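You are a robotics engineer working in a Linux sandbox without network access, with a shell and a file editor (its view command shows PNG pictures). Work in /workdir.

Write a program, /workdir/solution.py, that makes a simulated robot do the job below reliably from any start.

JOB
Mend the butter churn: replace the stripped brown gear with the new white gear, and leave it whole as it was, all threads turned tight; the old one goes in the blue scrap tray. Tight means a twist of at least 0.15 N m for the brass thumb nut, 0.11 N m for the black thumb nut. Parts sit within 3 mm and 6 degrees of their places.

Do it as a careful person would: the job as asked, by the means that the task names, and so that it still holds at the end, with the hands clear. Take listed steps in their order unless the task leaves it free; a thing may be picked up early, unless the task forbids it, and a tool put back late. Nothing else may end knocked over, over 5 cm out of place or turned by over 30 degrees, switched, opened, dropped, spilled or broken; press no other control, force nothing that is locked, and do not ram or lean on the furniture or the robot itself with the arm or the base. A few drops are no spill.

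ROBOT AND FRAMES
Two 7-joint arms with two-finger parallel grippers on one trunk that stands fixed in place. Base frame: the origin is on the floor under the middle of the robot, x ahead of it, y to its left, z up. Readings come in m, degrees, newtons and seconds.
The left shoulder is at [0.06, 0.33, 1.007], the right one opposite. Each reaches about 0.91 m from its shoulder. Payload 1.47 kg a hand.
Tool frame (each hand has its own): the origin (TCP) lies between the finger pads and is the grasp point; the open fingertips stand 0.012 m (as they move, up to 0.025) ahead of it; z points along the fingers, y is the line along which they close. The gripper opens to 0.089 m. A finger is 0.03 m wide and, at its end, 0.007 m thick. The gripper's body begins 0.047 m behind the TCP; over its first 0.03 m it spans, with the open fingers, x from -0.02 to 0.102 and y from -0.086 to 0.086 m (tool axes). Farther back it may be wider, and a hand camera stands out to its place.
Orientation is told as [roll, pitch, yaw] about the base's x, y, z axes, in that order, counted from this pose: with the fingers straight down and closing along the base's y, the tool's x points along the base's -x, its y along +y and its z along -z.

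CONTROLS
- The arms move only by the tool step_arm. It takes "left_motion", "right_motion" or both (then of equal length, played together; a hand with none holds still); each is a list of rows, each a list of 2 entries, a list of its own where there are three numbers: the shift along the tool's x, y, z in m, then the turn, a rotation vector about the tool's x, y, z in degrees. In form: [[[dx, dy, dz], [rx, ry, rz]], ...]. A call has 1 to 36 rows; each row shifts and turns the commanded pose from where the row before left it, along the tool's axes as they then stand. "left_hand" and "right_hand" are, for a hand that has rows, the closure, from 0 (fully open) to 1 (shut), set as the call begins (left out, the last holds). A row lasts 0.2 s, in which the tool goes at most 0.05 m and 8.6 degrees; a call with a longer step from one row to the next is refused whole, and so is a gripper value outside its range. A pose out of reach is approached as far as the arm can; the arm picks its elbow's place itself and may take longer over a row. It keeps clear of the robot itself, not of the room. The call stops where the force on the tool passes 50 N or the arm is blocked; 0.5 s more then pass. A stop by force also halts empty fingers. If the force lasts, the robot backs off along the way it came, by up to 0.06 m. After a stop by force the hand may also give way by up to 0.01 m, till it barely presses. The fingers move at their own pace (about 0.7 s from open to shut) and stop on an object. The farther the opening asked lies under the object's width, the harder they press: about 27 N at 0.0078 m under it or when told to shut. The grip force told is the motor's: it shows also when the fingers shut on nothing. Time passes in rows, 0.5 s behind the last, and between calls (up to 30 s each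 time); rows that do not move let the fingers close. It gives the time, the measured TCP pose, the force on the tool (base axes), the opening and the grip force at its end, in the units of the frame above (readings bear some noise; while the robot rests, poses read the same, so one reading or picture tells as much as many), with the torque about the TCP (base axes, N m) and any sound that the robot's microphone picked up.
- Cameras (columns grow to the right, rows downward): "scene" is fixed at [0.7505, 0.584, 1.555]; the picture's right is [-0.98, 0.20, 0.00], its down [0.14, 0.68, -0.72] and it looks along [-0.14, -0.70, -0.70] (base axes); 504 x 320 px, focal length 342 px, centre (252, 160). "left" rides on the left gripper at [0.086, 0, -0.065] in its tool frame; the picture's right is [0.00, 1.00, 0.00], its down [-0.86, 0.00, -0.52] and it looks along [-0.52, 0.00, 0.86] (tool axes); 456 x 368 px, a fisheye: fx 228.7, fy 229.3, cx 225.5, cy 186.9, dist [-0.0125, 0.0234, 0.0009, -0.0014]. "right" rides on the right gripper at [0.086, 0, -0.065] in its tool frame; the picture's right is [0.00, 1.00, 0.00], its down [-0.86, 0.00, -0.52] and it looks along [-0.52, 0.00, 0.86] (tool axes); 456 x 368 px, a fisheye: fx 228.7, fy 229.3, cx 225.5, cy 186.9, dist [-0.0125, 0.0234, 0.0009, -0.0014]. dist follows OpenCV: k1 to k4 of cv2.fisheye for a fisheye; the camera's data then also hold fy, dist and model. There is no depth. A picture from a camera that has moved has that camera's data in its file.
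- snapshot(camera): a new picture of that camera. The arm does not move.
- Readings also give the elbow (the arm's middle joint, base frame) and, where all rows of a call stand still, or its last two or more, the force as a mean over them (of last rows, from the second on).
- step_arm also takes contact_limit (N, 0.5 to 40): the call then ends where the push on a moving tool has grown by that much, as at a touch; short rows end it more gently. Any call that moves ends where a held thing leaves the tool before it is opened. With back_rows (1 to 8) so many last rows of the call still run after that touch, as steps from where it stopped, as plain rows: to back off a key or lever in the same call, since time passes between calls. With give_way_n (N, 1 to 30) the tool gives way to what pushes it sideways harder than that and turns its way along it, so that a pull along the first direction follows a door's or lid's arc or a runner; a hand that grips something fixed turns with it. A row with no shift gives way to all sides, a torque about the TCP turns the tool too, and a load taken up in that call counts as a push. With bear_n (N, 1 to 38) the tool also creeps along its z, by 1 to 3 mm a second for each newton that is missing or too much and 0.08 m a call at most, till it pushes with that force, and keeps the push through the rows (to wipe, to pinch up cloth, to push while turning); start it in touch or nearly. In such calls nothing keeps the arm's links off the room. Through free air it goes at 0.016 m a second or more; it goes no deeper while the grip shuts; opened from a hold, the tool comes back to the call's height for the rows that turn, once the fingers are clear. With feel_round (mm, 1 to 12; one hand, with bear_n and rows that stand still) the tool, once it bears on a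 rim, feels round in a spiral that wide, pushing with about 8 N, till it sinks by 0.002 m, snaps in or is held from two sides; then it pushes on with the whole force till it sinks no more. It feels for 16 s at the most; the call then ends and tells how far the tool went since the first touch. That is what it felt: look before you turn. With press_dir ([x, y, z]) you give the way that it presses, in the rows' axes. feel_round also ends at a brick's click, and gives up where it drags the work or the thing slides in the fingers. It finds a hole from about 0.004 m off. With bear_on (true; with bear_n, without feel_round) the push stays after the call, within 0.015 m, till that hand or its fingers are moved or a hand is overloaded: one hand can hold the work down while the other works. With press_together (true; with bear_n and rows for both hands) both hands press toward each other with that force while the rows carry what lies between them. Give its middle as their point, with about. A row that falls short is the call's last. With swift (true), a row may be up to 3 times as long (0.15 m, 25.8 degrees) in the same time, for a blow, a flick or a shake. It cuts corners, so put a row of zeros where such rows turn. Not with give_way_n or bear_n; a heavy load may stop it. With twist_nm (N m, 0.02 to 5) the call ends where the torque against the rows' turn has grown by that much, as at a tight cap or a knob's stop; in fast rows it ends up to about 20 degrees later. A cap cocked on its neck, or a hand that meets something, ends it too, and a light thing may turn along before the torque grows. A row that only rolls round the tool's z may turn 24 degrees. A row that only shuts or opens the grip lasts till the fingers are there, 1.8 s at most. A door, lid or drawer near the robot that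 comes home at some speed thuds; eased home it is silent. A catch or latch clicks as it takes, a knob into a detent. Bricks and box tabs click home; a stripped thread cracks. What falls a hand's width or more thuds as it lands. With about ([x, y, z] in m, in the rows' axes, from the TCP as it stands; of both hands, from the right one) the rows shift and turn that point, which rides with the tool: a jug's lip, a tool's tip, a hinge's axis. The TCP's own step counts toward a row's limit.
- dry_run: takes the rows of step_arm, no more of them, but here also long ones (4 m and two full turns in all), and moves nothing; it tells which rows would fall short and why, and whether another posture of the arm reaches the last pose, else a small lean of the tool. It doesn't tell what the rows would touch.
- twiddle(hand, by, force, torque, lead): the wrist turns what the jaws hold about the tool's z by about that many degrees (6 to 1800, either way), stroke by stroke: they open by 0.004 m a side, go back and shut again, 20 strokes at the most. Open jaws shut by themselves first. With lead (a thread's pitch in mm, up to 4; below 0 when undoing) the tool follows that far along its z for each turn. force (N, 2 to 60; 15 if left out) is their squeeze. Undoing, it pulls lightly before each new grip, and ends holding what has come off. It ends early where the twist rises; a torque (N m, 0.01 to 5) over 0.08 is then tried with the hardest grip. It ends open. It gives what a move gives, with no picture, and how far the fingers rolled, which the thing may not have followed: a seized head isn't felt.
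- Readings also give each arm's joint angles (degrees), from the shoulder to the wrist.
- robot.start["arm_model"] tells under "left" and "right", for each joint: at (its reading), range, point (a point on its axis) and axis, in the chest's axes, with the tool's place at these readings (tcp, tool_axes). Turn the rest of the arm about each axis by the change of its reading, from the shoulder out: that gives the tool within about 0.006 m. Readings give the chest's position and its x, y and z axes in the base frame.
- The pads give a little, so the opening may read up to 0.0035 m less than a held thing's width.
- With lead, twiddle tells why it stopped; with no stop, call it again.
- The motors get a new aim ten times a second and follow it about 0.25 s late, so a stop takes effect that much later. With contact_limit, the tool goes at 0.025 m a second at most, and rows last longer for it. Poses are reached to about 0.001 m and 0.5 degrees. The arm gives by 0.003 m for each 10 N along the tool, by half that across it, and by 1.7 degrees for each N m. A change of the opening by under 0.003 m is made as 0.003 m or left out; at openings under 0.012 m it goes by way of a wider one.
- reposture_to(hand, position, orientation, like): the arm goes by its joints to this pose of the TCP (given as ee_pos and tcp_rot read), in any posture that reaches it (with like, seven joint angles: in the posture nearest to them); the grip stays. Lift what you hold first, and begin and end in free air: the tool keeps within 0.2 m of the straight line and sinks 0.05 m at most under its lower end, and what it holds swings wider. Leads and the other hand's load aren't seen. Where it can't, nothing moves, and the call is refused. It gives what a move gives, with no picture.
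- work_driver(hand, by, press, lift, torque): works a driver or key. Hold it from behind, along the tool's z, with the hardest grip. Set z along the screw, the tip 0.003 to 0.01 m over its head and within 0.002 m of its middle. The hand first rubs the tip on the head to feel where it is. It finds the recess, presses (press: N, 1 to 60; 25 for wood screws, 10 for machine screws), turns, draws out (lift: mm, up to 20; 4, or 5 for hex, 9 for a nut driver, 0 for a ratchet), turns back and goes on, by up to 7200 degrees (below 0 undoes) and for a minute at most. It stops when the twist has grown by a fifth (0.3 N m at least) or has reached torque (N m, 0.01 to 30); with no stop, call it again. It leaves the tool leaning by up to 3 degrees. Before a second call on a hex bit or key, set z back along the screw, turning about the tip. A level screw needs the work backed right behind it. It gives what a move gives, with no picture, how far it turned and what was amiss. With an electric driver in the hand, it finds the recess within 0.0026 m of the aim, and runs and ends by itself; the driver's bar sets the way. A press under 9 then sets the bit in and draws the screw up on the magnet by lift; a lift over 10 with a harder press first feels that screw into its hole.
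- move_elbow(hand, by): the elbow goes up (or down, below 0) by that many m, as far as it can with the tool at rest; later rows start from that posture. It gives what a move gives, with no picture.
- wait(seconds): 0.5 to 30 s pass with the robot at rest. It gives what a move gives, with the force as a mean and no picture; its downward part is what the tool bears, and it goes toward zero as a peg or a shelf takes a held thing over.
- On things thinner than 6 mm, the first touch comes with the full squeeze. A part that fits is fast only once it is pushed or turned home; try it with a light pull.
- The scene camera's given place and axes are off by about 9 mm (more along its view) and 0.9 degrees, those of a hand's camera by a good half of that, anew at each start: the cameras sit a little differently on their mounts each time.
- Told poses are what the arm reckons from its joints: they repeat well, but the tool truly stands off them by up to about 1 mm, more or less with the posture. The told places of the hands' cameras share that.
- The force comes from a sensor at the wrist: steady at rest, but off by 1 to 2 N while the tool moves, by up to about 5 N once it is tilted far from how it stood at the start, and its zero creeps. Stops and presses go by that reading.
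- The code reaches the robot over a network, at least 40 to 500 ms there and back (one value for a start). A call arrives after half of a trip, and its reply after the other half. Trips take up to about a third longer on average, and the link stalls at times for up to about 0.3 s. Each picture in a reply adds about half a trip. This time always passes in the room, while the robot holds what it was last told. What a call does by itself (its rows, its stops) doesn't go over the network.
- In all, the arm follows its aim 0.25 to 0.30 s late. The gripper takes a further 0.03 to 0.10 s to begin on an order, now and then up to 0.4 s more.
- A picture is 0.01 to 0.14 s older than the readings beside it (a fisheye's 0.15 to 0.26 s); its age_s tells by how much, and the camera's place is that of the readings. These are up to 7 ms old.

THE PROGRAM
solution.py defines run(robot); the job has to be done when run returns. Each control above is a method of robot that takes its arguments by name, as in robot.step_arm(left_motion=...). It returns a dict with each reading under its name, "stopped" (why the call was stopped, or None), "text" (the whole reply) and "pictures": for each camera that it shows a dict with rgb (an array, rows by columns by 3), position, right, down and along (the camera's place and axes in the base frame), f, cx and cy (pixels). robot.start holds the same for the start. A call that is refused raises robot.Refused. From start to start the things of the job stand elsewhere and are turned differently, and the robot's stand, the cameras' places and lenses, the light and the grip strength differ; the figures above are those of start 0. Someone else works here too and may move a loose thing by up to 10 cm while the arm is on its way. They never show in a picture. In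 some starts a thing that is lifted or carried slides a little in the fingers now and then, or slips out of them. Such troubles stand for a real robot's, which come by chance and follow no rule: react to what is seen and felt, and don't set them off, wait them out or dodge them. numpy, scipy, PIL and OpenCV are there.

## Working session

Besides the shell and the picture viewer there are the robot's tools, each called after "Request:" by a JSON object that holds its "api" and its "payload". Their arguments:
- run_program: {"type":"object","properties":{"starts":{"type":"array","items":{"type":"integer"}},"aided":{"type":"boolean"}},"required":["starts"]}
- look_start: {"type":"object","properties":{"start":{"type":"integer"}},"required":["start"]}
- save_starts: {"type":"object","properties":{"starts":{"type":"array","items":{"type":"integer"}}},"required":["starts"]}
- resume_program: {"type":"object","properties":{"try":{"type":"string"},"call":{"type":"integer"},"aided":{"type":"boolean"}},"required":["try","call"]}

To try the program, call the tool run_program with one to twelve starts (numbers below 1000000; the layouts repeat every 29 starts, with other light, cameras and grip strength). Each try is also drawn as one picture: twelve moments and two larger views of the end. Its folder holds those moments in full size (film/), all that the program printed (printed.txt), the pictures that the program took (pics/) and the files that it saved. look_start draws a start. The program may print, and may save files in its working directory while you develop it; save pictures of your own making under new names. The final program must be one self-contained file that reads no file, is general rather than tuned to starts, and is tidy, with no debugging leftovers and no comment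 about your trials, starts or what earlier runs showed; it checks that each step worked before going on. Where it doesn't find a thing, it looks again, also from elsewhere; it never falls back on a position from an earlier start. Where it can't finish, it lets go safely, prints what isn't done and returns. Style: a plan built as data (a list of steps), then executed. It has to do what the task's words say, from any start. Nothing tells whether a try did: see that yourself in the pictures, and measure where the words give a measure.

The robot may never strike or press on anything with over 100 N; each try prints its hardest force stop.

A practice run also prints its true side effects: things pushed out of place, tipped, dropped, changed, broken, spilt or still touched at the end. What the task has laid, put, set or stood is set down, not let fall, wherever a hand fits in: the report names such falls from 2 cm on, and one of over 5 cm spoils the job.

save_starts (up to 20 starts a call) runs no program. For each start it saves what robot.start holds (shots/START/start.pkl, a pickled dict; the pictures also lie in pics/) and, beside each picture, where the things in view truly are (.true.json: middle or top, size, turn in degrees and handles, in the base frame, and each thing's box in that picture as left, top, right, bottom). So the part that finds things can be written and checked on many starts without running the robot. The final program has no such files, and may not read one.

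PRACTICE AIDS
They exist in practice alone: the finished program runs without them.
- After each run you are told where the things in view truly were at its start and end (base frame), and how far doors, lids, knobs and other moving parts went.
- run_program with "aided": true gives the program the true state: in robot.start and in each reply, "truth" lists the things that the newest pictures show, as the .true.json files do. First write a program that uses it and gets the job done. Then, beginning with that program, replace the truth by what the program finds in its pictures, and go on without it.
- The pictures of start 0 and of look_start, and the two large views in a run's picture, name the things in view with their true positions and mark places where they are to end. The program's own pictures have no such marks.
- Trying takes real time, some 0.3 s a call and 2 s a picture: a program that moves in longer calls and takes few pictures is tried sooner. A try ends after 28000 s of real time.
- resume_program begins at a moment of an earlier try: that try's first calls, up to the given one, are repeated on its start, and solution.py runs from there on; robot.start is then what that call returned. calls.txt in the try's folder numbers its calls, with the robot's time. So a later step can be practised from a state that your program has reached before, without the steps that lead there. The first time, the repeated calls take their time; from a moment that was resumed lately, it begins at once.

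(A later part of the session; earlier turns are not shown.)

```bash
cd /workdir && sed -n 1,380p src/g_job.py
```

```text
# ---------------------------------------------------------------- handling things on the table

TILTS = (0.0, 8.0, 16.0, 24.0, 31.0, 38.0, 45.0)
RIGHTING = (-15.0, 60.0)        # the tilts at which a fallen part is picked up and set down
UPENDING = (-24.0, 78.0)        # and those at which the cover is, to turn it over
END_X = 0.034           # how far from its middle it is taken for that
CHAMFER = 0.02          # the most that the cover's top face seems to show of one
CLEAR = 0.016           # between a carried part and what it passes over
ASTRIDE = 0.012         # an opening for touching, which has room for the post
NEEDS = (ROOMY + 0.008, ROOMY, 2 * LEAST_GAP)       # room round a free spot, from the wished to the least
CHURN_MOVES = sorted(product((0.0, -0.04, 0.04), np.arange(-0.15, 0.16, 0.05), (0.0,), (0.0, -30.0, 30.0, -55.0, 55.0)),
                     key=lambda move: norm(move[:2]) + abs(move[3]) / 800)
CHURN_GRIP_X = -0.008   # where the gripper's body clears the black nut


class Handler(Scout):
    """Picks things up and sets them down."""

    def __init__(self, robot):
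        super().__init__(robot)
        self.churn_home = None

    def seize(self, hand, thing):
        if "churn" in (thing.name, thing.where):
            hand.comply(6, opening=0.0)
        else:
            hand.grip(0.0)
        if abs(hand.opening - thing.width) > 0.003:
            self.release(hand, thing)
            raise Trouble(f"the {hand.side} hand has missed the {thing.name}")

    def release(self, hand, thing, back=0.03):
        hand.grip(wide_for(thing))
        self.check(hand, hand.move(backed(hand.aim, back)))

    def come_down(self, hand, thing, pose, distance):
        """Brings the open fingers round a thing."""
        self.go(hand, backed(pose, distance), opening=wide_for(thing), settle=1)
        if hand.move(pose, step=0.005, contact_limit=5, settle=1):
            hand.move(backed(hand.aim, distance))
            raise Trouble(f"something is in the way of the fingers at the {thing.name}")

    def grasp(self, way, thing, need=LEAST_GAP, place=None):
        """The pose with which a thing on the table is taken, where it is or at another place, and the room there."""
        place = thing.place if place is None else place
        turns = ALL_ROUND if thing.round else self.turns_for(thing) if way == self.upright else np.array([0.0, 180.0])
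        return self.room.grasp(way, thing, place, need, turns + (0.0 if thing.round else place[3]))

    def turns_for(self, thing):
        """The hand's yaws against a thing's own with which the wrist can have it on the churn."""
        seat = self.seat_of(thing)
        return np.array([turn for turn in (0.0, 180.0)
                         if abs(wrap(seat[3] + turn - self.right.outward(seat))) <= WRIST_RANGE + 8])

    def pick(self, way, thing):
        hand = way.hand
        if not hand.calibrated:
            self.calibrate(hand, self.tray)
        pose, _ = self.grasp(way, thing)
        self.locate(hand, thing, None if pose is None else pose[3], 0.16)
        pose, _ = self.grasp(way, thing)
        if pose is None:
            raise Trouble(f"the {hand.side} hand can't get at the {thing.name}")
        self.come_down(hand, thing, pose, min(thing.height, 0.04) + 0.015)
        self.seize(hand, thing)
        if thing.pitch and not way.tilt:
            self.centre(hand, thing)
        hand.take(thing, way)
        hand.hold[1] = 0.0
        self.check(hand, hand.move(shifted(hand.aim, dz=0.025), step=0.0125))

    def centre(self, hand, nut):
        """Centres a nut between the fingers by a second grip across the first, where there is room to turn."""
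        for turn in (90, -90, 60, -60):
            poses = sampled([hand.aim, shifted(hand.aim, yaw=turn)], 1.0, 5.0)
            at_elbow = hand.elbow_room(hand.reading("joint angles"), poses, self.room.wall)
            if min(self.room.access(hand, poses, nut).min(), at_elbow) > 2 * LEAST_GAP:
                hand.grip(nut.width + 0.012)
                hand.roll(poses[-1, 3])
                self.seize(hand, nut)
                nut.place[:2] = hand.pose[:2]
                return

    def hover_over(self, hand, place, need=LEAST_GAP):
        """The pose that has the held thing a little over a place, if there is room and a way there."""
        pose, _ = self.room.grasp(hand.way, hand.held, place, need)
        if pose is None:
            return None
        pose = shifted(hand.pose_for(place, pose[3]), dz=hand.held.slack + CLEAR)
        return pose if self.room.route(hand, pose, hand.opening) else None

    def put(self, hand, place, where="table"):
        """Sets the held thing down by touch."""
        thing, pose = hand.held, self.hover_over(hand, place)
        if pose is None:
            raise Trouble(f"the {hand.side} hand can't get to the {where}")
        self.go(hand, pose)
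        touched = hand.feel(-thing.slack - CLEAR - 0.018, 3, step=0.004)
        self.check(hand)
        rests = touched and hand.held_place[2] < place[2] + thing.slack + 0.002
        if not rests or (where == "tray" and not self.in_place(hand, self.tray)):
            hand.move(shifted(pose, dz=0.01))
            raise Trouble(f"the {thing.name} doesn't come to rest where it should")
        hand.give_up(where)
        thing.place[2] = place[2]
        self.release(hand, thing, min(thing.height, 0.04) + 0.015)

    def free_spots(self, thing, near, *ways):
        """Spots where all these grips have room for a thing, and that room; roomy ones first."""
        for need, spot in product(NEEDS, self.room.spots(thing, near, ways)):
            if all(self.room.grasp(way, thing, spot, need)[1] for way in ways):
                yield spot, need

    def lay_aside(self, hand, near, *ways, suits=None):
        """Sets what the hand holds on a free spot, from where its own grip and these others can take it again."""
        thing = hand.held
        for spot, need in self.free_spots(thing, near, hand.way, *ways):
            pose = self.hover_over(hand, spot, need) if self.leaves_room(thing, spot) else None
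            if pose is not None:
                place = np.r_[spot[:3], pose[3] + hand.hold[3]]
                if all(self.grasp(way, thing, need, place)[1] for way in ways) and (suits is None or suits(place)):
                    return self.put(hand, spot)
        raise Trouble(f"there is no room for the {thing.name}")

    def leaves_room(self, thing, spot):
        """Whether the cover, if it has yet to come off, will find a spot with a thing at this one."""
        if self.cover.where != "churn" or self.things["brown gear"].where != "churn":
            return True
        spots = self.room.spots(self.cover, self.churn.place, [self.upright])
        return any(self.room.grasp(self.upright, self.cover, other, 2 * LEAST_GAP)[1]
                   for other in spots[norm(spots - spot) > 0.06 + thing.radius])

    def ways(self, thing, place=None, need=LEAST_GAP):
        """The grips that can take a thing where it is, or else have it at a place, each with its merit."""
        merits, backs = {}, (0.0, 0.012) if thing.tall else (0.0,)
        for hand, tilt, back in product((self.right, self.left), TILTS, backs):
            way = Grip(hand, tilt, back)
            _, room = self.grasp(way, thing, need) if place is None else self.room.grasp(way, thing, place, need)
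            if room:
                merits[way] = 1000 * room - 0.3 * tilt - 600 * back - 4 * (not hand.calibrated)
        return merits

    def relay(self, thing, firsts, lasts):
        """The best short chain of grips from the first ones to the last, each sharing a spot with the next."""
        def meet(a, b):
            if (a, b) not in known:
                known[a, b] = any(self.free_spots(thing, thing.place, a, b))
            return known[a, b]

        known, bridges = {}, [[]] + [[Grip(self.right, tilt)] for tilt in TILTS[3::2]]
        ends = sorted(product(firsts, lasts), key=lambda ends: -firsts[ends[0]] - lasts[ends[1]])
        chains = [[a] for a, b in ends if a == b] + [[a, *bridge, b] for bridge in bridges for a, b in ends[:6]]
        for chain in chains:
            if all(map(meet, chain, chain[1:])):
                return chain
        raise Trouble(f"the {thing.name} can't be brought where it has to go")

    def hand_on(self, thing, chain, near):
        """Passes a thing along a chain of grips, by way of the table, till it stands ready for the last one."""
        for way, following in zip(chain, chain[1:]):
            if thing.where != "hand":
                self.pick(way, thing)
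            self.lay_aside(way.hand, near, following)

    def at_hand(self, thing):
        return self.grasp(self.upright, thing, 2 * LEAST_GAP)[1] > 0

    def free_up(self, thing):
        """Sees to it that some grip has room to take a thing from the table."""
        if self.at_hand(thing) or self.ways(thing, need=ROOMY if thing.tall else LEAST_GAP):
            return
        moved = (thing is self.crank and self.move_by_knob()) or (not thing.tall and self.drag(thing))
        if not moved and not self.make_way(thing, lambda: self.ways(thing, need=ROOMY)):
            self.clear_round(thing)

    def move_by_knob(self):
        """Carries the crank by its knob to where its hub can be taken; tells whether a hand had room for that."""
        def frees_hub(place):
            crank.place = np.r_[point_of(place, -KNOB.x), place[3]]
            return self.ways(crank, need=ROOMY)

        crank = self.crank
        knob = replace(crank, solids=tuple(replace(solid, x=solid.x - KNOB.x) for solid in crank.solids), round=True,
                       width=KNOB.width, grip_z=0.043, place=np.r_[point_of(crank.place, KNOB.x), crank.place[3]])
        crank.where = "lost"        # till it is seen again
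        if not self.ways(knob):
            self.make_way(knob, lambda: self.ways(knob, need=ROOMY))
        ways = self.ways(knob)
        if ways:
            way = max(ways, key=ways.get)
            self.come_down(way.hand, knob, self.grasp(way, knob)[0], 0.04)
            self.seize(way.hand, knob)
            self.carry_off(knob, way, frees_hub)
        self.retrieve(crank)
        return bool(ways)

    def carry_off(self, thing, way, suits=None):
        """Lifts what the fingers have just closed on, and sets it down on a free spot with that grip."""
        hand = way.hand
        hand.take(thing, way)
        self.check(hand, hand.move(shifted(hand.aim, dz=0.04), step=0.0125))
        self.lay_aside(hand, thing.place, *([self.upright] if hand is self.right else []), suits=suits)

    def clear_round(self, thing):
        """Lays the parts that hem a thing in farther off."""
        reserved, self.room.reserved = self.room.reserved, [thing.place]
        for other in self.room.standing([thing]):
            close = thing.distance(placed(other.shell(0.01), other.place)).min() < 0.04
            ways = self.ways(other) if close and other.seat and other.where == "table" else {}
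            if ways:
                way = max(ways, key=ways.get)
                self.pick(way, other)
                self.lay_aside(way.hand, other.place)
        self.room.reserved = reserved

    def bring_near(self, thing):
        """Brings a part to where the upright right hand can take it."""
        self.free_up(thing)
        if not self.at_hand(thing):
            self.hand_on(thing, self.relay(thing, self.ways(thing), {self.upright: 0}), thing.place)

    def drag(self, thing):
        """Slides a flat thing as little as will let a grip take it; tells whether that could be done."""
        start, top = thing.place, point_of(thing.place, z=thing.face[1])
        for length, way in product((0.035, 0.06, 0.09, 0.13), heading(ALL_ROUND[::2])[:, :2]):
            thing.place = start + [*length * way, 0.0, 0.0]
            helps = self.room.read(self.room.inland, thing.place[None])[0] > 0.04 and self.ways(thing, need=ROOMY)
            thing.place = start
            for tilt, hand, turn in product(TILTS, (self.right, self.left), (0.0, 90.0, -90.0)) if helps else ():
                pose = tool_pose(top + 0.03 * UP, hand.outward(top) + turn, tilt)
                track = sampled([pose, shifted(pose, *length * way)], 0.008, 5.0)
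                clear = self.room.gaps(hand, track, ASTRIDE, load_of(thing, start, pose), [thing]).min() > 0
                if clear and self.room.route(hand, shifted(pose, dz=0.015), ASTRIDE):
                    self.press_and_slide(hand, thing, pose, length * way)
                    return True
        return False

    def press_and_slide(self, hand, thing, pose, shift):
        hand.grip(ASTRIDE)
        self.go(hand, shifted(pose, dz=0.015), settle=1)
        if not hand.feel(-0.03, 3):
            raise Trouble(f"the {thing.name} isn't felt")
        start = shifted(hand.aim, dz=-0.002)
        self.check(hand, hand.move(start, shifted(start, *shift), shifted(start, *shift, dz=0.02), step=0.006))
        thing.place[:2] += shift
        self.locate(hand, thing, height=0.16)

    def tip_back(self, thing, place):
        """Takes a part that lies with its top toward the place's yaw, and sets it down tipped back by the wrist.

        A part that the hands can't take that way round is only brought nearer.  Tells where it is then.
        """
        def choice(need=LEAST_GAP):
            for way, turns, fallen.width, last_tilt in plans:
                pose, _ = self.room.grasp(way, fallen, place, need, place[3] + turns)
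                if pose is not None:
                    return way.hand, pose, last_tilt
            return None

        size = min(max(thing.radius, 0.7 * thing.height), 0.035)
        fallen = Thing(thing.name, (cylinder(2 * size, 0.0, 0.03),), (), True, grip_z=0.028, slack=0.03, place=place)
        hands = (self.right, self.left)
        plans = [(Grip(hand, tilt), 180.0 + np.array(turns), 0.03, RIGHTING[1])
                 for tilt, hand, turns in product((RIGHTING[0], 0.0), hands, ([0.0], [-10.0, 10.0]))]
        plans += [(Grip(hand, tilt), 180.0 + np.linspace(-spread, spread, 13), min(2 * size, 0.06), tilt)
                  for spread, tilt, hand in product((45.0, 120.0), (*TILTS, RIGHTING[1] - 5), hands)]
        if not (choice() or self.make_way(fallen, lambda: choice(ROOMY))):
            raise Trouble(f"the {thing.name} lies out of reach")
        hand, pose, last_tilt = choice()
        self.come_down(hand, fallen, pose, 0.05)
        if hand.grip(0.0) < 0.008:
            raise Trouble(f"the {hand.side} hand has missed the {thing.name}")
        fallen.width = hand.opening
        self.carry_off(fallen, Grip(hand, last_tilt))
        return fallen.place

    def face_up(self, cover):
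        """Sees to it that the cover, if it has fallen, lies flat and the right way up."""
        bar = CHAMFER
        for handled in range(7):
            self.bring_near(cover)
            if not cover.upset:
                return
            view = self.locate(self.right, cover, height=0.12)
            flat, chamfer = handled or fit([view], cover.marks, cover.place)[1] > 0.85, chamfer_seen(view, cover)
            if flat and chamfer < bar:
                cover.upset = False
            elif flat and self.end_grip(cover.place):
                bar = max(bar, chamfer / 2)
                self.turn_over(cover)
            else:
                self.pick(self.upright, cover)
                self.lay_aside(self.right, cover.place, suits=self.end_grip)
        raise Trouble("the cover can't be laid the right way up")

    def end_grip(self, place):
        """The point near an end of the cover, lying at a place, by which it can be turned over, and the pose there."""
        for yaw in place[3] + np.array([0.0, 180.0]):
            end = np.r_[place[:3] + END_X * heading(yaw), yaw]
            pose, _ = self.room.grasp(Grip(self.right, UPENDING[0]), self.cover, end, 2 * LEAST_GAP, [yaw + 180.0])
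            if pose is not None:
                return end, pose
        return None

    def turn_over(self, cover):
        """Stands the cover on its end, so far past upright that it sinks onto its other face as the hand leaves."""
        hand, (end, pose) = self.right, self.end_grip(cover.place)
        upended = replace(cover, solids=(replace(COVER, x=-END_X),), round=True, grip_z=0.086, slack=0.07, place=end)
        self.come_down(hand, cover, pose, 0.025)
        self.seize(hand, cover)
        cover.where = "lost"        # till it is seen again
        self.carry_off(upended, Grip(hand, UPENDING[1]))
        self.check(hand, hand.move(backed(hand.aim, 0.05), step=0.01))
        cover.place = upended.place
        self.retrieve(cover)

    # ------------------------------------------------------------ moving the churn

    def make_way(self, thing, reached):
        """Moves the churn as little as will do, if it is what keeps the hands from a thing; tells whether it was."""
        churn, start = self.churn, self.churn.place
        others = [thing, *(other for other in self.room.standing([churn]) if other.where != "churn")]
        for place in start + CHURN_MOVES[1:]:
            if self.churn_fits(place) and self.churn_passes(place, others):
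                self.note(churn, place)
                helps = reached()
                self.note(churn, start)
                if helps:
                    self.shift_churn(place)
                    return True
        return False

    def churn_grip(self, place):
        """The pose that holds the churn by its housing, with the camera over the handle."""
        return tool_pose(point_of(place, CHURN_GRIP_X, self.churn.grip_z), self.right.wrist_yaw(place, place[3]))

    def churn_fits(self, place):
        """Whether the churn would stand on the table at a place, where the right hand can hold it and work on it."""
        above = [tool_pose(point_of(place, solid.x, solid.top + 0.05), 180.0) for solid in (STUD, POST)]
        poses = np.array([self.churn_grip(place), *above])
        return (self.room.read(self.room.inland, placed(self.churn.shell(0.01), place)).min() > 0.01
                and self.room.gaps(self.right, poses, FULL_OPENING, NO_LOAD, self.things.values()).min() > 0)

    def churn_passes(self, place, others):
        """Whether the churn keeps clear of other things on its way to a place, or draws away from them."""
        track = np.array([placed(self.churn.shell(0.01), at) for at in np.linspace(self.churn.place, place, 7)])
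        gaps = [other.distance(track).min(1) for other in others]
        return all(gap.min() >= min(gap[0] - 0.001, MARGIN) for gap in gaps)

    def shift_churn(self, place):
        """Lifts the churn just clear of the table, and stands it at a place close by."""
        hand, churn = self.right, self.churn
        self.locate(hand, churn, churn.place[3])
        self.come_down(hand, churn, self.churn_grip(churn.place), 0.06)
        self.seize(hand, churn)
        hand.take(churn, self.upright)
        end = hand.pose_for(place, place[3] - hand.hold[3])
        path = shifted(hand.aim, dz=0.009), shifted(end, dz=0.009), shifted(end, dz=-0.002)
        stopped = hand.move(*path, step=0.003, turn=3.0)
        hand.give_up("table")
        self.note(churn, np.r_[churn.place[:2], place[2], churn.place[3]])
        self.release(hand, churn, 0.06)
        self.check(hand, stopped)
        self.locate(hand, churn, place[3])
        if norm(churn.place[:2] - place[:2]) > 0.01 or abs(churn.place[3] - place[3]) > 6:
            raise Trouble("the churn hasn't come along")

    def restore_churn(self):
        """Brings the churn back if it was moved or has crept, unless a part that has yet to go on lies in the way."""
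        self.locate(self.right, self.churn)
        off = self.churn.place - self.churn_home
        loose = [thing for thing in self.things.values() if thing.seat and thing.where == "table"]
        if (norm(off[:2]) > 0.025 or abs(off[3]) > 15) and self.churn_passes(self.churn_home, loose):
            self.shift_churn(self.churn_home)


# ---------------------------------------------------------------- the job

THREAD_TURNS = 6.0      # from a nut's first catch to its seat
BESIDE_CHURN = np.array([0.0, -0.17, 0.0, 0.0])     # about where its parts are laid
```

```bash
cd /workdir && sed -n 380,740p src/g_job.py; cat src/h_run.py
```

```text
BESIDE_CHURN = np.array([0.0, -0.17, 0.0, 0.0])     # about where its parts are laid
STROKE_RATE = 9.5       # degrees a row; slow enough for the hand to give way, so that the churn stands still


class Job(Handler):
    """The steps of the repair.  Each can be begun again after trouble, from the state that the things are in."""

    def __init__(self, robot):
        super().__init__(robot)
        self.crank_home = 0.0

    def get_ready(self):
        for hand in (self.left, self.right):
            hand.straighten()

    def take_measure(self):
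        """Calibrates the right camera on the churn, and feels the churn's height."""
        views = self.calibrate(self.right, self.churn, free=(0, 1, 2, 3))
        place = self.churn.place + [0, 0, self.feel_top(self.things["black nut"], 0.03), 0]
        self.room.table_z = place[2]
        self.note(self.churn, fit(views, self.marks(self.churn), place, seen=[self.churn.place] * len(views))[0])
        self.read_table()
        self.read_crank()
        self.churn_home, self.crank_home = self.churn.place.copy(), self.crank_turn

    def feel_top(self, thing, doubt=0.012):
        """Touches a part on the churn with the fingertips, astride its post; tells how far it is above its seat."""
        hand = self.right
        top = point_of(self.seat_of(thing), *thing.face) + tips_ahead(ASTRIDE) * UP
        pose = tool_pose(top + doubt * UP, hand.wrist_yaw(top, hand.aim[3]))
        self.go(hand, pose, ignore=[thing], settle=1)
        touched = hand.grip(ASTRIDE) < ASTRIDE + 0.004 and hand.feel(-2 * doubt, 2.5, step=0.0015)
        above = hand.pose[2] - top[2]
        hand.move(pose)
        if not touched:
            raise Trouble(f"the {thing.name} isn't felt")
        return above

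    def read_crank(self):
        """Notes which way the crank points on the churn, from a view in which it lies across."""
        middle = self.right.outward(self.churn.place)
        view = self.locate(self.right, self.churn, middle + wrap(self.crank.place[3] + 90 - middle, 180.0))
        seat, marks = self.seat_of(self.crank), self.crank.marks
        cells = grid(seat - 0.1, seat + 0.1, 0.002, seat[2])
        _, place = search([view], marks, cells, np.arange(0.0, 360.0, 5.0), norm(cells - seat[:3]) < 0.002)
        place, _ = fit([view], marks, np.r_[seat[:3], place[3]], free=(3,))
        self.crank_turn = wrap(place[3] - self.churn.place[3])
        self.note(self.churn, self.churn.place)

    def seat_pose(self, thing, yaw, above=0.0):
        position = point_of(self.seat_of(thing), z=thing.grip_z + above)
        return tool_pose(position, self.right.wrist_yaw(position, yaw))

    # ------------------------------------------------------------ taking apart

    def reserve_spot(self):
        """Keeps the safest spot on the table free for the cover, of which the fingers get the least hold."""
        spots = self.free_spots(self.cover, self.churn.place + BESIDE_CHURN, self.upright)
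        self.room.reserved = [spot for spot, _ in islice(spots, 1)]

    def remove(self, name):
        thing = self.things[name]
        if thing is self.cover:
            self.room.reserved = []
        if thing.where == "churn":
            self.take_off(thing)
        for hand in (self.right, self.left):
            if hand.held is thing:
                self.lay_aside(hand, self.churn.place + BESIDE_CHURN)

    def scrap(self, name):
        """Takes a gear off the churn and stands it in the tray, by way of the table where the tray is far."""
        gear = self.things[name]
        if gear.where == "tray":
            return
        holder = self.left if self.left.held else self.right
        if gear.where == "hand":
            self.locate(holder, self.tray, height=0.22)
        elif gear.where == "table":
            self.free_up(gear)
        firsts = {"churn": {self.upright: 0}, "hand": {holder.way: 0}}.get(gear.where) or self.ways(gear)
        chain = self.relay(gear, firsts, self.ways(gear, self.tray_floor()))
        hand = chain[-1].hand
        if gear.where == "churn":
            if len(chain) == 1:
                self.locate(hand, self.tray, height=0.22)
            self.take_off(gear)
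        self.hand_on(gear, chain, self.tray.place)
        if gear.where == "table":
            if hand.calibrated:
                self.locate(hand, self.tray, height=0.22)
            self.pick(chain[-1], gear)
        self.put(hand, self.tray_floor(), "tray")
        view = self.locate(hand, self.tray, height=0.22)
        gear.where = "lost"
        place = self.spot(gear, [view], self.round_about(self.tray, 0.09))
        if place is None or not self.in_tray(place):
            raise Trouble(f"the {gear.name} isn't seen in the tray")
        gear.where = "tray"

    def tray_floor(self):
        return self.tray.place + [0.0, 0.0, TRAY_FLOOR, 0.0]

    def in_tray(self, place):
        return self.tray.distance(place[:3] + TRAY_FLOOR * UP) < 0

    def take_off(self, thing):
        hand = self.right
        if thing is self.crank:
            self.read_crank()
        else:
            self.locate(hand, self.churn)
        seat = self.seat_of(thing)
        above = 0.0
        if thing.pitch:
            hand.set_elbow([self.seat_pose(thing, hand.outward(seat) + WRIST_RANGE)], self.room.wall)
            above = max(self.feel_top(thing), 0.0)
        yaw = hand.outward(seat) - 65.0 * bool(thing.pitch) if thing.round else seat[3] + self.turns_for(thing)[0]
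        self.come_down(hand, thing, self.seat_pose(thing, yaw, above), min(thing.height, 0.035) + 0.004)
        self.seize(hand, thing)
        if thing.pitch:
            self.unscrew(thing, above / thing.pitch)
        thing.place[2] = hand.pose[2] - thing.grip_z
        hand.take(thing, self.upright)
        start = hand.aim
        stuck = hand.feel(seat[2] + thing.lift + CLEAR - thing.place[2], 8, step=0.005)
        self.check(hand)
        if stuck:
            hand.move(start, step=0.005, contact_limit=8)
            hand.give_up("churn")
            self.release(hand, thing)
            raise Trouble(f"the {thing.name} doesn't come off")

    # ------------------------------------------------------------ threads

    def follow(self, nut):
        """Corrects a nut's place along the line on which the fingers have centred on it."""
        pose = self.right.pose
        line = heading(pose[3] + 90.0)
        nut.place[:3] += line * dot(pose[:3] - nut.place[:3], line)

    def regrip(self, nut, yaw, turns):
        """Takes a new hold of a nut that is so many turns from its seat; tells the wrist's twist without it."""
        hand = self.right
        self.follow(nut)
        nut.place[2] = self.seat_of(nut)[2] + max(turns, 0.0) * nut.pitch
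        hand.grip(nut.width + 0.012)
        hand.aim = hand.pose
        hand.move(np.r_[hand.aim[:2], nut.place[2] + nut.grip_z + 0.001, hand.aim[3:]])
        hand.roll(yaw)
        hand.move(tool_pose(point_of(nut.place, z=nut.grip_z + 0.001), yaw), settle=2)
        idle = hand.reading("ft_torque")[2]
        self.seize(hand, nut)
        self.follow(nut)
        return idle

    def on_thread(self):
        """Tugs lightly at the nut in the hand."""
        hand, start = self.right, self.right.aim
        fast = hand.feel(0.01, 3.5, step=0.0007)
        if fast:
            hand.move(start)
        return fast

    def unscrew(self, nut, turns):
        hand = self.right
        middle = hand.outward(hand.aim)
        while turns < 2 * THREAD_TURNS:
            self.regrip(nut, middle - WRIST_RANGE, turns)
            hand.roll(middle + WRIST_RANGE, STROKE_RATE, 3, give_way_n=1)
            turns += WRIST_RANGE / 180
            if turns > THREAD_TURNS - 1.5 and not self.on_thread():
                return
        self.release(hand, nut)
        raise Trouble(f"the {nut.name} doesn't come off its thread")

    def start_thread(self, nut):
        """Turns the held nut under a light push till its thread has caught."""
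        hand = self.right
        middle, start = hand.outward(hand.aim), hand.aim
        for _ in range(3):
            cocked = hand.roll(middle - WRIST_RANGE, STROKE_RATE, 3, give_way_n=1, bear_n=4, twist_nm=0.08)
            self.check(hand)
            if not cocked and self.on_thread():
                return
            hand.roll(middle + WRIST_RANGE, STROKE_RATE, 3, give_way_n=1)
        hand.feel(start[2] + 0.012 - hand.aim[2], 8)
        raise Trouble(f"the {nut.name} doesn't catch its thread")

    def screw_down(self, nut):
        hand, turns, spare = self.right, THREAD_TURNS - WRIST_RANGE / 180, 0.025
        middle = hand.outward(hand.aim)
        while turns > -4:
            self.regrip(nut, middle + WRIST_RANGE, turns)
            seated = hand.roll(middle - WRIST_RANGE, STROKE_RATE, 3, give_way_n=1, twist_nm=0.08)
            turns -= WRIST_RANGE / 180
            if seated:
                if self.tighten(nut, self.regrip(nut, middle + 60, turns)) >= nut.tight + spare:
                    return
                spare = max(spare - 0.01, 0.005)        # a weak grip slips soon over the twist asked for
        self.release(hand, nut)
        raise Trouble(f"the {nut.name} doesn't get tight")

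    def tighten(self, nut, idle):
        """Turns on in small steps till the twist is well over that asked for; tells what the wrist read twice.

        The hand bears down, so that the churn neither slides nor rocks, as long as the fingertips stay clear of it.
        """
        hand, twists, lowest = self.right, [0.0, 0.0], self.right.aim[2] - 0.0025
        while len(twists) < 15 and min(twists[-2:]) < nut.tight + 0.045 and hand.aim[2] > lowest:
            hand.roll(hand.aim[3] - 4, rate=2, settle=2, give_way_n=3, bear_n=4)
            twists.append(hand.reading("ft_torque")[2] - idle)
        hand.comply(4)
        return sorted(twists)[-2]

    # ------------------------------------------------------------ putting together

    def install(self, name):
        thing, hand = self.things[name], self.right
        self.remove(name)
        if thing is self.crank:
            self.square_gear()
        if thing is self.cover:
            self.face_up(thing)
        self.bring_near(thing)
        seat = self.seat_of(thing)
        self.locate(hand, self.churn, hand.outward(seat) + 45.0 * bool(thing.pitch) if thing.round
                    else seat[3] + self.turns_for(thing)[0])
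        self.pick(self.upright, thing)
        self.insert(thing)
        if thing.pitch:
            self.start_thread(thing)
            hand.give_up("churn")
            self.screw_down(thing)
        else:
            hand.comply(8, bear_n=6)
            hand.give_up("churn")
        self.note(self.churn, self.churn.place + np.r_[thing.place[:2] - self.seat_of(thing)[:2], 0.0, 0.0])
        self.release(hand, thing, min(thing.height, 0.025) + 0.014)
        if self.feel_top(thing) > 0.002:
            raise Trouble(f"the {thing.name} isn't down on its seat")

    def insert(self, thing):
        """Lowers the held thing into its seat.  Where it stands on the post, the likeliest other place is tried.

        After a near miss the hole's lead-in nudges the hand toward the right place.
        """
        hand, seat = self.right, self.seat_of(thing)
        yaw = hand.outward(seat) + WRIST_RANGE * bool(thing.pitch) if thing.round else seat[3] - hand.hold[3]
        home = hand.pose_for(seat, hand.wrist_yaw(seat, yaw))
        self.go(hand, shifted(home, dz=thing.lift + CLEAR), settle=2)
        force, play, nudge = (3, 0.0006, 0.9) if thing.pitch else (9, 0.001, 0.5)
        offsets = grid([-0.005] * 2, [0.0051] * 2, 0.0001)[..., :2]
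        belief = prior = bell(norm(offsets), 0.0014)
        top = thing.lift
        for _ in range(12):
            tried, idle = hand.pose[:2] - home[:2], hand.reading("force")[:2]
            touched = hand.feel(home[2] - 0.011 - hand.aim[2], force, step=0.002 if thing.pitch else 0.004)
            self.check(hand)
            height = hand.pose[2] - home[2]
            if not touched or height < -0.004:
                break
            if height < (top - thing.lift + THREAD_TURNS * thing.pitch + 0.0015 if thing.pitch else thing.slack):
                return
            if height > top + 0.002:        # it has slid in the fingers: it may have been in the hole before
                top, belief = height, prior
            miss = norm(offsets - tried)
            lead_in = nudge * unit(offsets - tried) * ramp(miss, 0.0021, 0.0015)[..., None]
            agreement = bell(norm(hand.reading("force")[:2] - idle - lead_in), 0.35)
            belief = belief * (0.05 + ramp(miss, 0.7 * play, 1.4 * play)) * (0.1 + agreement)
            chance = ndimage.gaussian_filter(belief, 0.6 * play / 0.0001)
            offset = offsets[np.unravel_index(np.argmax(chance), chance.shape)]
            self.check(hand, hand.move(shifted(home, *tried, dz=top + 0.005), step=0.01, settle=1))
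            self.check(hand, hand.move(shifted(home, *offset, dz=top + 0.005), settle=2))
        hand.feel(home[2] + top + CLEAR - hand.aim[2], 8, step=0.005)
        raise Trouble(f"the {thing.name} doesn't go on")

    def square_gear(self):
        """Turns the gear's square so that its flats lie as the crank's will."""
        hand, gear = self.right, self.things["white gear"]
        self.locate(hand, self.churn)
        self.crank_turn = self.crank_home
        seat = self.seat_of(gear)
        yaw = hand.outward(seat) + wrap(self.seat_of(self.crank)[3] - hand.outward(seat), 90.0)
        pose = tool_pose(point_of(seat, z=SQUARE.bottom + 0.002 + tips_ahead(SQUARE.width)), yaw)
        self.come_down(hand, gear, pose, 0.03)
        if hand.grip(0.0) > SQUARE.width + 0.0015:
            hand.grip(0.032)
            hand.roll(yaw + 40)
            hand.grip(0.0)
            hand.roll(yaw, rate=10)
        flat = abs(hand.opening - SQUARE.width) < 0.0015
        self.release(hand, gear)
        if not flat:
            raise Trouble("the fingers don't find the flats of the gear")

    def point_crank(self):
        """Turns the crank back by its hub if it no longer points as it did."""
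        hand, crank = self.right, self.crank
        for _ in range(3):
            self.read_crank()
            off = wrap(self.crank_turn - self.crank_home)
            if abs(off) < 4:
                return
            self.come_down(hand, crank, self.seat_pose(crank, crank.place[3] + self.turns_for(crank)[0]), 0.04)
            self.seize(hand, crank)
            hand.roll(hand.aim[3] - off, STROKE_RATE, 3, give_way_n=1, twist_nm=0.1)
            self.release(hand, crank, 0.04)
        raise Trouble("the crank doesn't point as it did")

    # ------------------------------------------------------------ after trouble, and at the end

    def recover(self):
        """Looks for what has slipped out of a hand, and at the parts that it may have hit."""
        for thing in self.things.values():
            if thing.where == "lost":
                self.let_go()
                self.retrieve(thing)
                for other in self.room.standing([thing, self.churn]):
                    if thing.where == other.where == "table" and norm(other.place[:2] - thing.place[:2]) < 0.12:
                        self.locate(self.hand_near(other), other, height=0.16)

    def retrieve(self, thing):
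        """Takes a part that has dropped back onto its seat; one that has fallen further is stood on its foot."""
        if norm(thing.place[:2] - self.seat_of(thing)[:2]) < 0.006:
            thing.where = "churn"
            self.note(self.churn, self.churn.place)
            with suppress(Trouble):
                return self.take_off(thing)
        thing.where, thing.upset, thing.place[2], top = "lost", True, self.room.table_z, 0.0
        for _ in range(8):
            lie, place = self.lie_of(thing)
            scrapped = self.in_tray(place) and thing.name == "brown gear"
            if lie is None or scrapped:
                thing.where = "tray" if scrapped else "table"
                return
            if thing.pitch:     # both ends look alike, so it is tipped on the way that it was tipped before
                place[3] = top + wrap(place[3] - top, 180.0) * (lie.tip < 180)
            thing.place = self.tip_back(thing, place)
            top = thing.place[3]
        raise Trouble(f"the {thing.name} can't be stood up")

    def empty_hands(self):
        for hand in (self.left, self.right):
            if hand.held:
                self.lay_aside(hand, hand.aim)

    def let_go(self):
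        """Lowers what a hand still holds till it rests on something, and opens the fingers."""
        for hand in (self.left, self.right):
            if hand.held:
                hand.feel(self.room.table_z - 0.01 - hand.held_place[2], 3, step=0.005)
                hand.give_up("table")
            if hand.reading("grip_force") > 5:
                hand.grip(hand.opening + 0.02)
                hand.feel(0.03, 5, step=0.005)

    def clear_hands(self):
        for hand in (self.left, self.right):
            self.go(hand, hand.rest)
PLAN = [
    ("straighten the arms", Job.get_ready),
    ("survey the table", Job.survey),
    ("measure the churn", Job.take_measure),
    ("choose a spot for the cover", Job.reserve_spot),
    ("take off the black nut", Job.remove, "black nut"),
    ("take off the crank", Job.remove, "crank"),
    ("take off the brass nut", Job.remove, "brass nut"),
    ("take off the cover", Job.remove, "cover"),
    ("put the brown gear in the tray", Job.scrap, "brown gear"),
    ("fit the white gear", Job.install, "white gear"),
    ("stand the churn where it stood", Job.restore_churn),
    ("fit the cover", Job.install, "cover"),
    ("screw on the brass nut", Job.install, "brass nut"),
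    ("fit the crank", Job.install, "crank"),
    ("screw on the black nut", Job.install, "black nut"),
    ("stand the churn where it stood", Job.restore_churn),
    ("point the crank as it was", Job.point_crank),
    ("take the hands away", Job.clear_hands)]
WIND_UP = [
    ("set down what is held", Job.empty_hands),
    ("let go", Job.let_go),
    ("take the hands away", Job.clear_hands)]
ATTEMPTS = 8


def attempt(job, title, step, *arguments):
    """Tells whether a step went through."""
    try:
        step(job, *arguments)
        return True
    except Exception as trouble:
        print(f"Trouble at '{title}': {trouble}")
        return False


def run(robot):
    job = Job(robot)
    for number, entry in enumerate(PLAN):
        if not any(attempt(job, entry[0], Job.recover) and attempt(job, *entry) for _ in range(ATTEMPTS)):
            for closing in WIND_UP:
                attempt(job, *closing)
            print("Not done:", "; ".join(title for title, *_ in PLAN[number:]))
            return
    print("The churn is mended.")
```

```bash
cd /workdir && cat src/d_vision.py; cat /tmp/fall_before.txt /tmp/ups_before.txt 2>/dev/null | tail -20; ls dev
```

```text
# ---------------------------------------------------------------- seeing

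# Colours are told against the table's wood.  Each has a contrast, for edges, and a share from 0 to 1, for areas.
COLOURS = {
    "red": ((1, -1, 0), lambda r, g, b: ramp(1 - g / r, 0.14, 0.26) * ramp(b / g, 0.6, 0.85)),
    "blue": ((-1, 0, 1), lambda r, g, b: ramp(1 - r / g, 0.13, 0.22) * ramp(1 - r / b, 0.3, 0.4)),
    "brass": ((0, 1, -1), lambda r, g, b: ramp(1 - b / g, 0.18, 0.32)),
    "amber": ((1, 0, -1), lambda r, g, b: ramp(1 - b / g, 0.04, 0.11)),
    "grey": ((-1, 0, 1), lambda r, g, b: ramp(1 - r / b, 0.05, 0.13) * ramp(r / g, 0.7, 0.85)),
    "black": ((-1, 0, 0), lambda r, g, b: ramp(r, 0.85, 0.6) * COLOURS["grey"][1](r, g, b)),
    "wood": ((0, 0, 0), lambda r, g, b: ramp(0.11 - np.hypot(1 - r / g, 1 - b / g), 0.0, 0.06))}
CAMERA_SLANT = 31.2     # between the hand camera's view and the fingers
FREE_VIEW = 40.0        # the fingers hide what lies farther than this from their own direction
MOUNT_SPREAD = [0.005] * 3 + [0.5] * 3 + [0.3]


def wood_colour(rgb):
    """The colour of the largest warm area of a picture."""
    pixels = cv2.blur(rgb, (5, 5))[::4, ::4].reshape(-1, 3)
    pixels = pixels[(pixels[:, 1] > 50) & (pixels[:, 1] > 0.72 * pixels[:, 0]) & (pixels[:, 2] > 0.6 * pixels[:, 1])]
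    hues = pixels[:, ::2] / pixels[:, 1:2]
    warmth = hues[:, 0] - hues[:, 1]
    chosen = warmth > np.quantile(warmth, 0.8)
    for _ in range(4):
        chosen = norm(hues - np.median(hues[chosen], 0)) < 0.06
    hue = np.median(hues[chosen], 0)
    return np.median(pixels[chosen, 1]) * np.array([hue[0], 1.0, hue[1]])


class View:
    """A picture of a hand's camera.

    The mount corrects the camera's told place: a shift, a turn and the pixels by which blur eats into outlines.
    """

    def __init__(self, picture, mount, free=FREE_VIEW):
        self.picture, self.mount, self.free = picture, mount, free
        self.position = np.array(picture["position"])
        self.axes = Rotation.from_matrix(np.array([picture[k] for k in ("right", "down", "along")]).T).as_matrix()
        rgb = picture["rgb"].astype(np.float32)
        self.tint = (rgb / wood_colour(rgb)).astype(np.float32)
        self.hidden = np.zeros(rgb.shape[:2], np.uint8)

    @property
    def eye(self):
        return self.position + self.axes @ self.mount[:3]

    def rays(self, points):
        return (points - self.eye) @ self.axes @ turned(self.mount[3:6])

    def pixels(self, points):
        rays, lens = self.rays(points), self.picture
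        angle = np.arctan2(norm(rays[..., :2]), rays[..., 2])
        radius = angle * np.polyval([*lens["dist"][::-1], 1.0], angle ** 2)
        return unit(rays[..., :2]) * radius[..., None] * [lens["f"], lens["fy"]] + [lens["cx"], lens["cy"]]

    def shows(self, points):
        rays = self.rays(points)
        inside = norm(rays[..., :2]) < 1.6 * rays[..., 2]
        inside &= CAMERA_SLANT + np.degrees(np.arctan2(rays[..., 1], rays[..., 2])) < self.free
        return inside & (read(1.0 - self.hidden, self.pixels(points)) > 0.99)

    def silhouette(self, shells):
        """What these convex bodies cover in the picture."""
        mask = np.zeros_like(self.hidden)
        for shell in shells:
            if np.all(self.rays(shell)[:, 2] > 0):
                cv2.fillConvexPoly(mask, cv2.convexHull((8 * self.pixels(shell)).astype(np.int32)), 1, shift=3)
        return mask

    def hide(self, things):
        """Marks what these things cover, so that it isn't taken for something else."""
        shells = [placed(solid.shell(0.005), thing.place) for thing in things for solid in thing.solids]
        self.hidden = cv2.dilate(self.silhouette(shells), np.ones((5, 5), np.uint8))

    def contrast(self, colour):
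        return self.tint @ np.array(COLOURS[colour][0], np.float32)

    def share(self, colour):
        return COLOURS[colour][1](*cv2.split(cv2.GaussianBlur(self.tint, (0, 0), 0.8) + 0.03))

    def plan(self, colour, cells):
        """The share of a colour at each of these points, and 0 where they can't be seen."""
        return read(self.share(colour), self.pixels(cells)) * self.shows(cells)


def read(image, pixels):
    """The image's values between its pixels, and 0 outside it."""
    return ndimage.map_coordinates(image, [pixels[..., 1], pixels[..., 0]], order=1, output=np.float32)


def search(views, marks, cells, yaws, allowed=True):
    """The score and the place, among level cells and yaws, at which the marks stand out best."""
    marks = [mark for mark in marks if mark.weight]
    cell = cells[1, 0, 0] - cells[0, 0, 0]
    half = np.ceil((max(abs(mark.solid.x) + mark.solid.length / 2 for mark in marks) + 0.015) / cell) * cell
    window = grid([-half] * 2, [half + cell / 2] * 2, cell)
    plans = [[view.plan(mark.colour, cells + mark.solid.top * UP) for mark in marks] for view in views]
    best = (-np.inf, None)
    for yaw in yaws:
        scores = np.zeros((len(views),) + cells.shape[:2])
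        for k, mark in enumerate(marks):
            distance = mark.solid.distance(window @ yawed(yaw) + mark.solid.top * UP)
            inside, ring = distance <= 1e-9, (distance > 0.003) & (distance < 0.014)
            kernel = mark.weight * (inside / inside.sum() - (mark.weight > 0) * ring / ring.sum())
            scores += [cv2.filter2D(plan[k], -1, kernel, borderType=cv2.BORDER_CONSTANT) for plan in plans]
        score = (0.7 * scores.max(0) + 0.3 * scores.mean(0)) * allowed
        at = np.unravel_index(np.argmax(score), score.shape)
        best = max(best, (score[at], np.r_[cells[at], yaw]), key=lambda pair: pair[0])
    return best


def edges(view, marks, place, span):
    """Rows of: outline point in the thing's frame, the edge found near it, the edge's normal and its weight."""
    turn, found = yawed(place[3]), []
    steps = np.arange(-span - 1.0, span + 1.01, 0.25)
    for mark in (mark for mark in marks if mark.edge):
        points, normals = mark.solid.outline(min(0.002, mark.solid.length / 8))
        facing = np.sum(normals * ((view.eye - place[:3]) @ turn - points), 1) > 0
        points[:, 2] = np.where(facing & (mark.edge == "solid"), mark.solid.bottom, mark.solid.top)
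        world = placed(points, place)
        pixels = view.pixels(world)
        along = unit(view.pixels(world + 1e-4 * np.cross(UP, normals) @ turn.T) - pixels)
        across = np.stack([-along[:, 1], along[:, 0]], 1)
        profile = read(view.contrast(mark.colour), pixels[:, None] + steps[:, None] * across[:, None])
        fall = ndimage.gaussian_filter1d(profile, 3.0, axis=1, order=1, mode="nearest") * (4 if mark.weight < 0 else -4)
        peak = 1 + np.argmax(fall[:, 1:-1] * (1 - 0.4 * (steps[1:-1] / steps[-1]) ** 2), 1)
        before, top, after = (fall[np.arange(len(peak)), peak + k] for k in (-1, 0, 1))
        bend = np.minimum(before + after - 2 * top, -1e-9)
        offset = steps[peak] + 0.25 * np.clip((before - after) / (2 * bend), -1, 1)
        weight = ramp(top, 0.01, 0.05) * (np.abs(offset) <= span)
        seen = view.shows(world) & ~(facing & (mark.edge == "far"))
        found.append(np.c_[points, pixels + offset[:, None] * across, across, weight][seen])
    return np.vstack(found)


def fit(views, marks, place, free=(0, 1, 3), spans=(5, 3, 1.5), seen=()):
    """Moves a place till the marks' outlines lie on edges; gives it, and the share of the outlines that does so.

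    Given the places at which the views have each seen the thing, it begins there and corrects their mount too.
    """
    free, start, place, mount = list(free), place, place.copy(), views[0].mount
    scale = np.r_[np.array([0.01, 0.01, 0.01, 10.0])[free], MOUNT_SPREAD if seen else []]

    def misses(x):
        place[free] = start[free] + (x * scale)[:len(free)]
        if seen:
            mount[:] = (x * scale)[len(free):]
        return np.concatenate([np.sum((view.pixels(placed(e[:, :3], place)) - e[:, 3:5]) * e[:, 5:7], 1)
                               for view, e in zip(views, found)]) - mount[6]

    x = np.r_[np.zeros(len(free)), mount if seen else []] / scale
    for span, places in zip(spans, [seen] + [()] * len(spans)):
        found = [edges(view, marks, at, span) for view, at in zip(views, places or [place] * len(views))]
        weights = np.concatenate([e[:, 7] for e in found])
        if weights.sum() < 6:
            return start, 0.0
        x = least_squares(lambda x: np.r_[misses(x) * weights, 0.5 * x], x, loss="soft_l1", f_scale=0.15 * span).x
        off = misses(x)
    return place, float(np.mean((np.abs(off) < 1.2) * weights))


def best_lie(view, thing, ground):
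    """The lie, and the place under its grip, at which a thing's silhouette best covers its colours on some ground."""
    def centre(mask):
        moments = cv2.moments(mask)
        return np.array([moments["m10"], moments["m01"]]) / max(moments["m00"], 1.0)

    patch = np.max([view.share(mark.colour) for mark in thing.marks if mark.weight > 0], 0)
    patch *= view.silhouette([ground]) * (1 - view.hidden)
    slope = np.diff(view.pixels(thing.place[:3] + 0.001 * np.tri(3, k=-1)), axis=0)
    best = (-1.0, None, None)
    for lie, yaw in product(thing.lies, np.arange(0.0, 360.0, 6.0)):
        turn = turned([0.0, lie.tip, 0.0]) @ yawed(lie.spin)
        shells = [(solid.shell(0.004) - lie.grip) @ turn.T for solid in thing.solids]
        place, lowest = np.r_[thing.place[:3], yaw], np.vstack(shells)[:, 2].min()
        for _ in range(3):
            mask = view.silhouette([placed(shell - lowest * UP, place) for shell in shells])
            place[:2] += 0.001 * (centre(patch) - centre(mask)) @ np.linalg.inv(slope)
        overlap = np.minimum(mask, patch).sum() / max(np.maximum(mask, patch).sum(), 1.0)
        best = max(best, (overlap, lie, place + [0.0, 0.0, 0.0, lie.skew]), key=lambda entry: entry[0])
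    return best[1:]


def shows_hole(view, nut):
    """Whether the middle of a nut's upper face is dark, as it is when the nut lies upside down."""
    def brightness(diameter):
        ring = placed(cylinder(diameter, nut.height, nut.height).shell(0.001), nut.place)
        return np.median(read(view.tint[..., 1], view.pixels(ring)))

    return brightness(0.002) < 0.6 * brightness(0.013)


def chamfer_seen(view, cover):
    """How much deeper a red than the cover's face there is round its bore, which is chamfered on the underside."""
    rays = np.arange(0.009, 0.016, 0.0001)[:, None] * heading(ALL_ROUND)[:, None] + [BORE_X, 0.0, COVER.top]
    red, green = (read(view.tint[..., k], view.pixels(placed(rays, cover.place))) for k in (0, 1))
    return np.median(red / red[:, -15:].mean(1)[:, None] - green / green[:, -15:].mean(1)[:, None], 0).max()


58/7/0 fell to [0.712 0.054] flat churn [ 0.62 -0.22] ['brown:r8/30', 'brown:l0/30'] None j5 35 j6 27 swing 0 3s
58/8/0 fell to [0.796 0.016] lying 110 churn [ 0.62 -0.22] ['white:l38/30', 'tip24>24.0', 'tip-15>60.0'] None j5 71 j6 -52 swing 0 3s
58/8/1 fell to [ 0.648 -0.021] lying 205 churn [ 0.62 -0.22] ['white:l38/30', 'tip0>60.0', 'white:r0/8'] None j5 35 j6 -44 swing 0 4s
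58/10/0 fell to [ 0.579 -0.362] flat churn [ 0.62 -0.22] [] Traceback (most recent call last):
  File "/workdir/dev/upsets.py", line 76, in one
    try: err=steps(j,[entry]);
             ~~~~~^^^^^^^^^^^
  File "/workdir/dev/upsets.py", line 63, in steps
    try: job.recover(); getattr(UpsetJob,step.__name__)(job,*a); break
                        ~~~~~~~~~~~~~~~~~~~~~~~~~~~~~~~^^^^^^^^
  File "<string>", line 1684, in install
  File "<string>", line 1366, in face_up
  File "<string>", line 650, in fit
AttributeError: 'NoneType' object has no attribute 'mount'
 j5 35 j6 -11 swing 0 1s
58/12/0 fell to [ 0.659 -0.414] lying 173 churn [ 0.62 -0.22] ['tip-15>60.0'] None j5 35 j6 -60 swing 0 3s
58/13/0 fell to [ 0.75  -0.299] flat churn [ 0.62 -0.22] [] None j5 35 j6 -11 swing 0 1s
58/13/1 fell to [ 0.732 -0.332] flat churn [ 0.62 -0.22] [] None j5 35 j6 -11 swing 0 1s
58/14/0 fell to [ 0.632 -0.421] flat churn [ 0.62 -0.22] [] None j5 35 j6 -11 swing 0 2s
58/14/1 fell to [ 0.664 -0.312] lying 152 churn [ 0.62 -0.22] ['tip55>55.0', 'tip-15>60.0'] None j5 148 j6 -11 swing 23 5sbase.py
build.py
byjar.py
carries.py
check.py
collect1.py
creeptail.py
drift.py
droptail.py
elbows.py
env.py
fake.py
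fakeall.sh
flips.py
fliptail.py
holds.py
inland.py
inland.sh
inserts.py
inserts2.py
inserts3.py
keep
kin.py
knobtail.py
layouts.py
lib.py
lies.py
logtail.py
mont.py
resume.py
resume2.py
shifttail.py
short.py
slides.py
sub.py
synth.py
tr.sh
upsets.py
walls.py
x1.py
```

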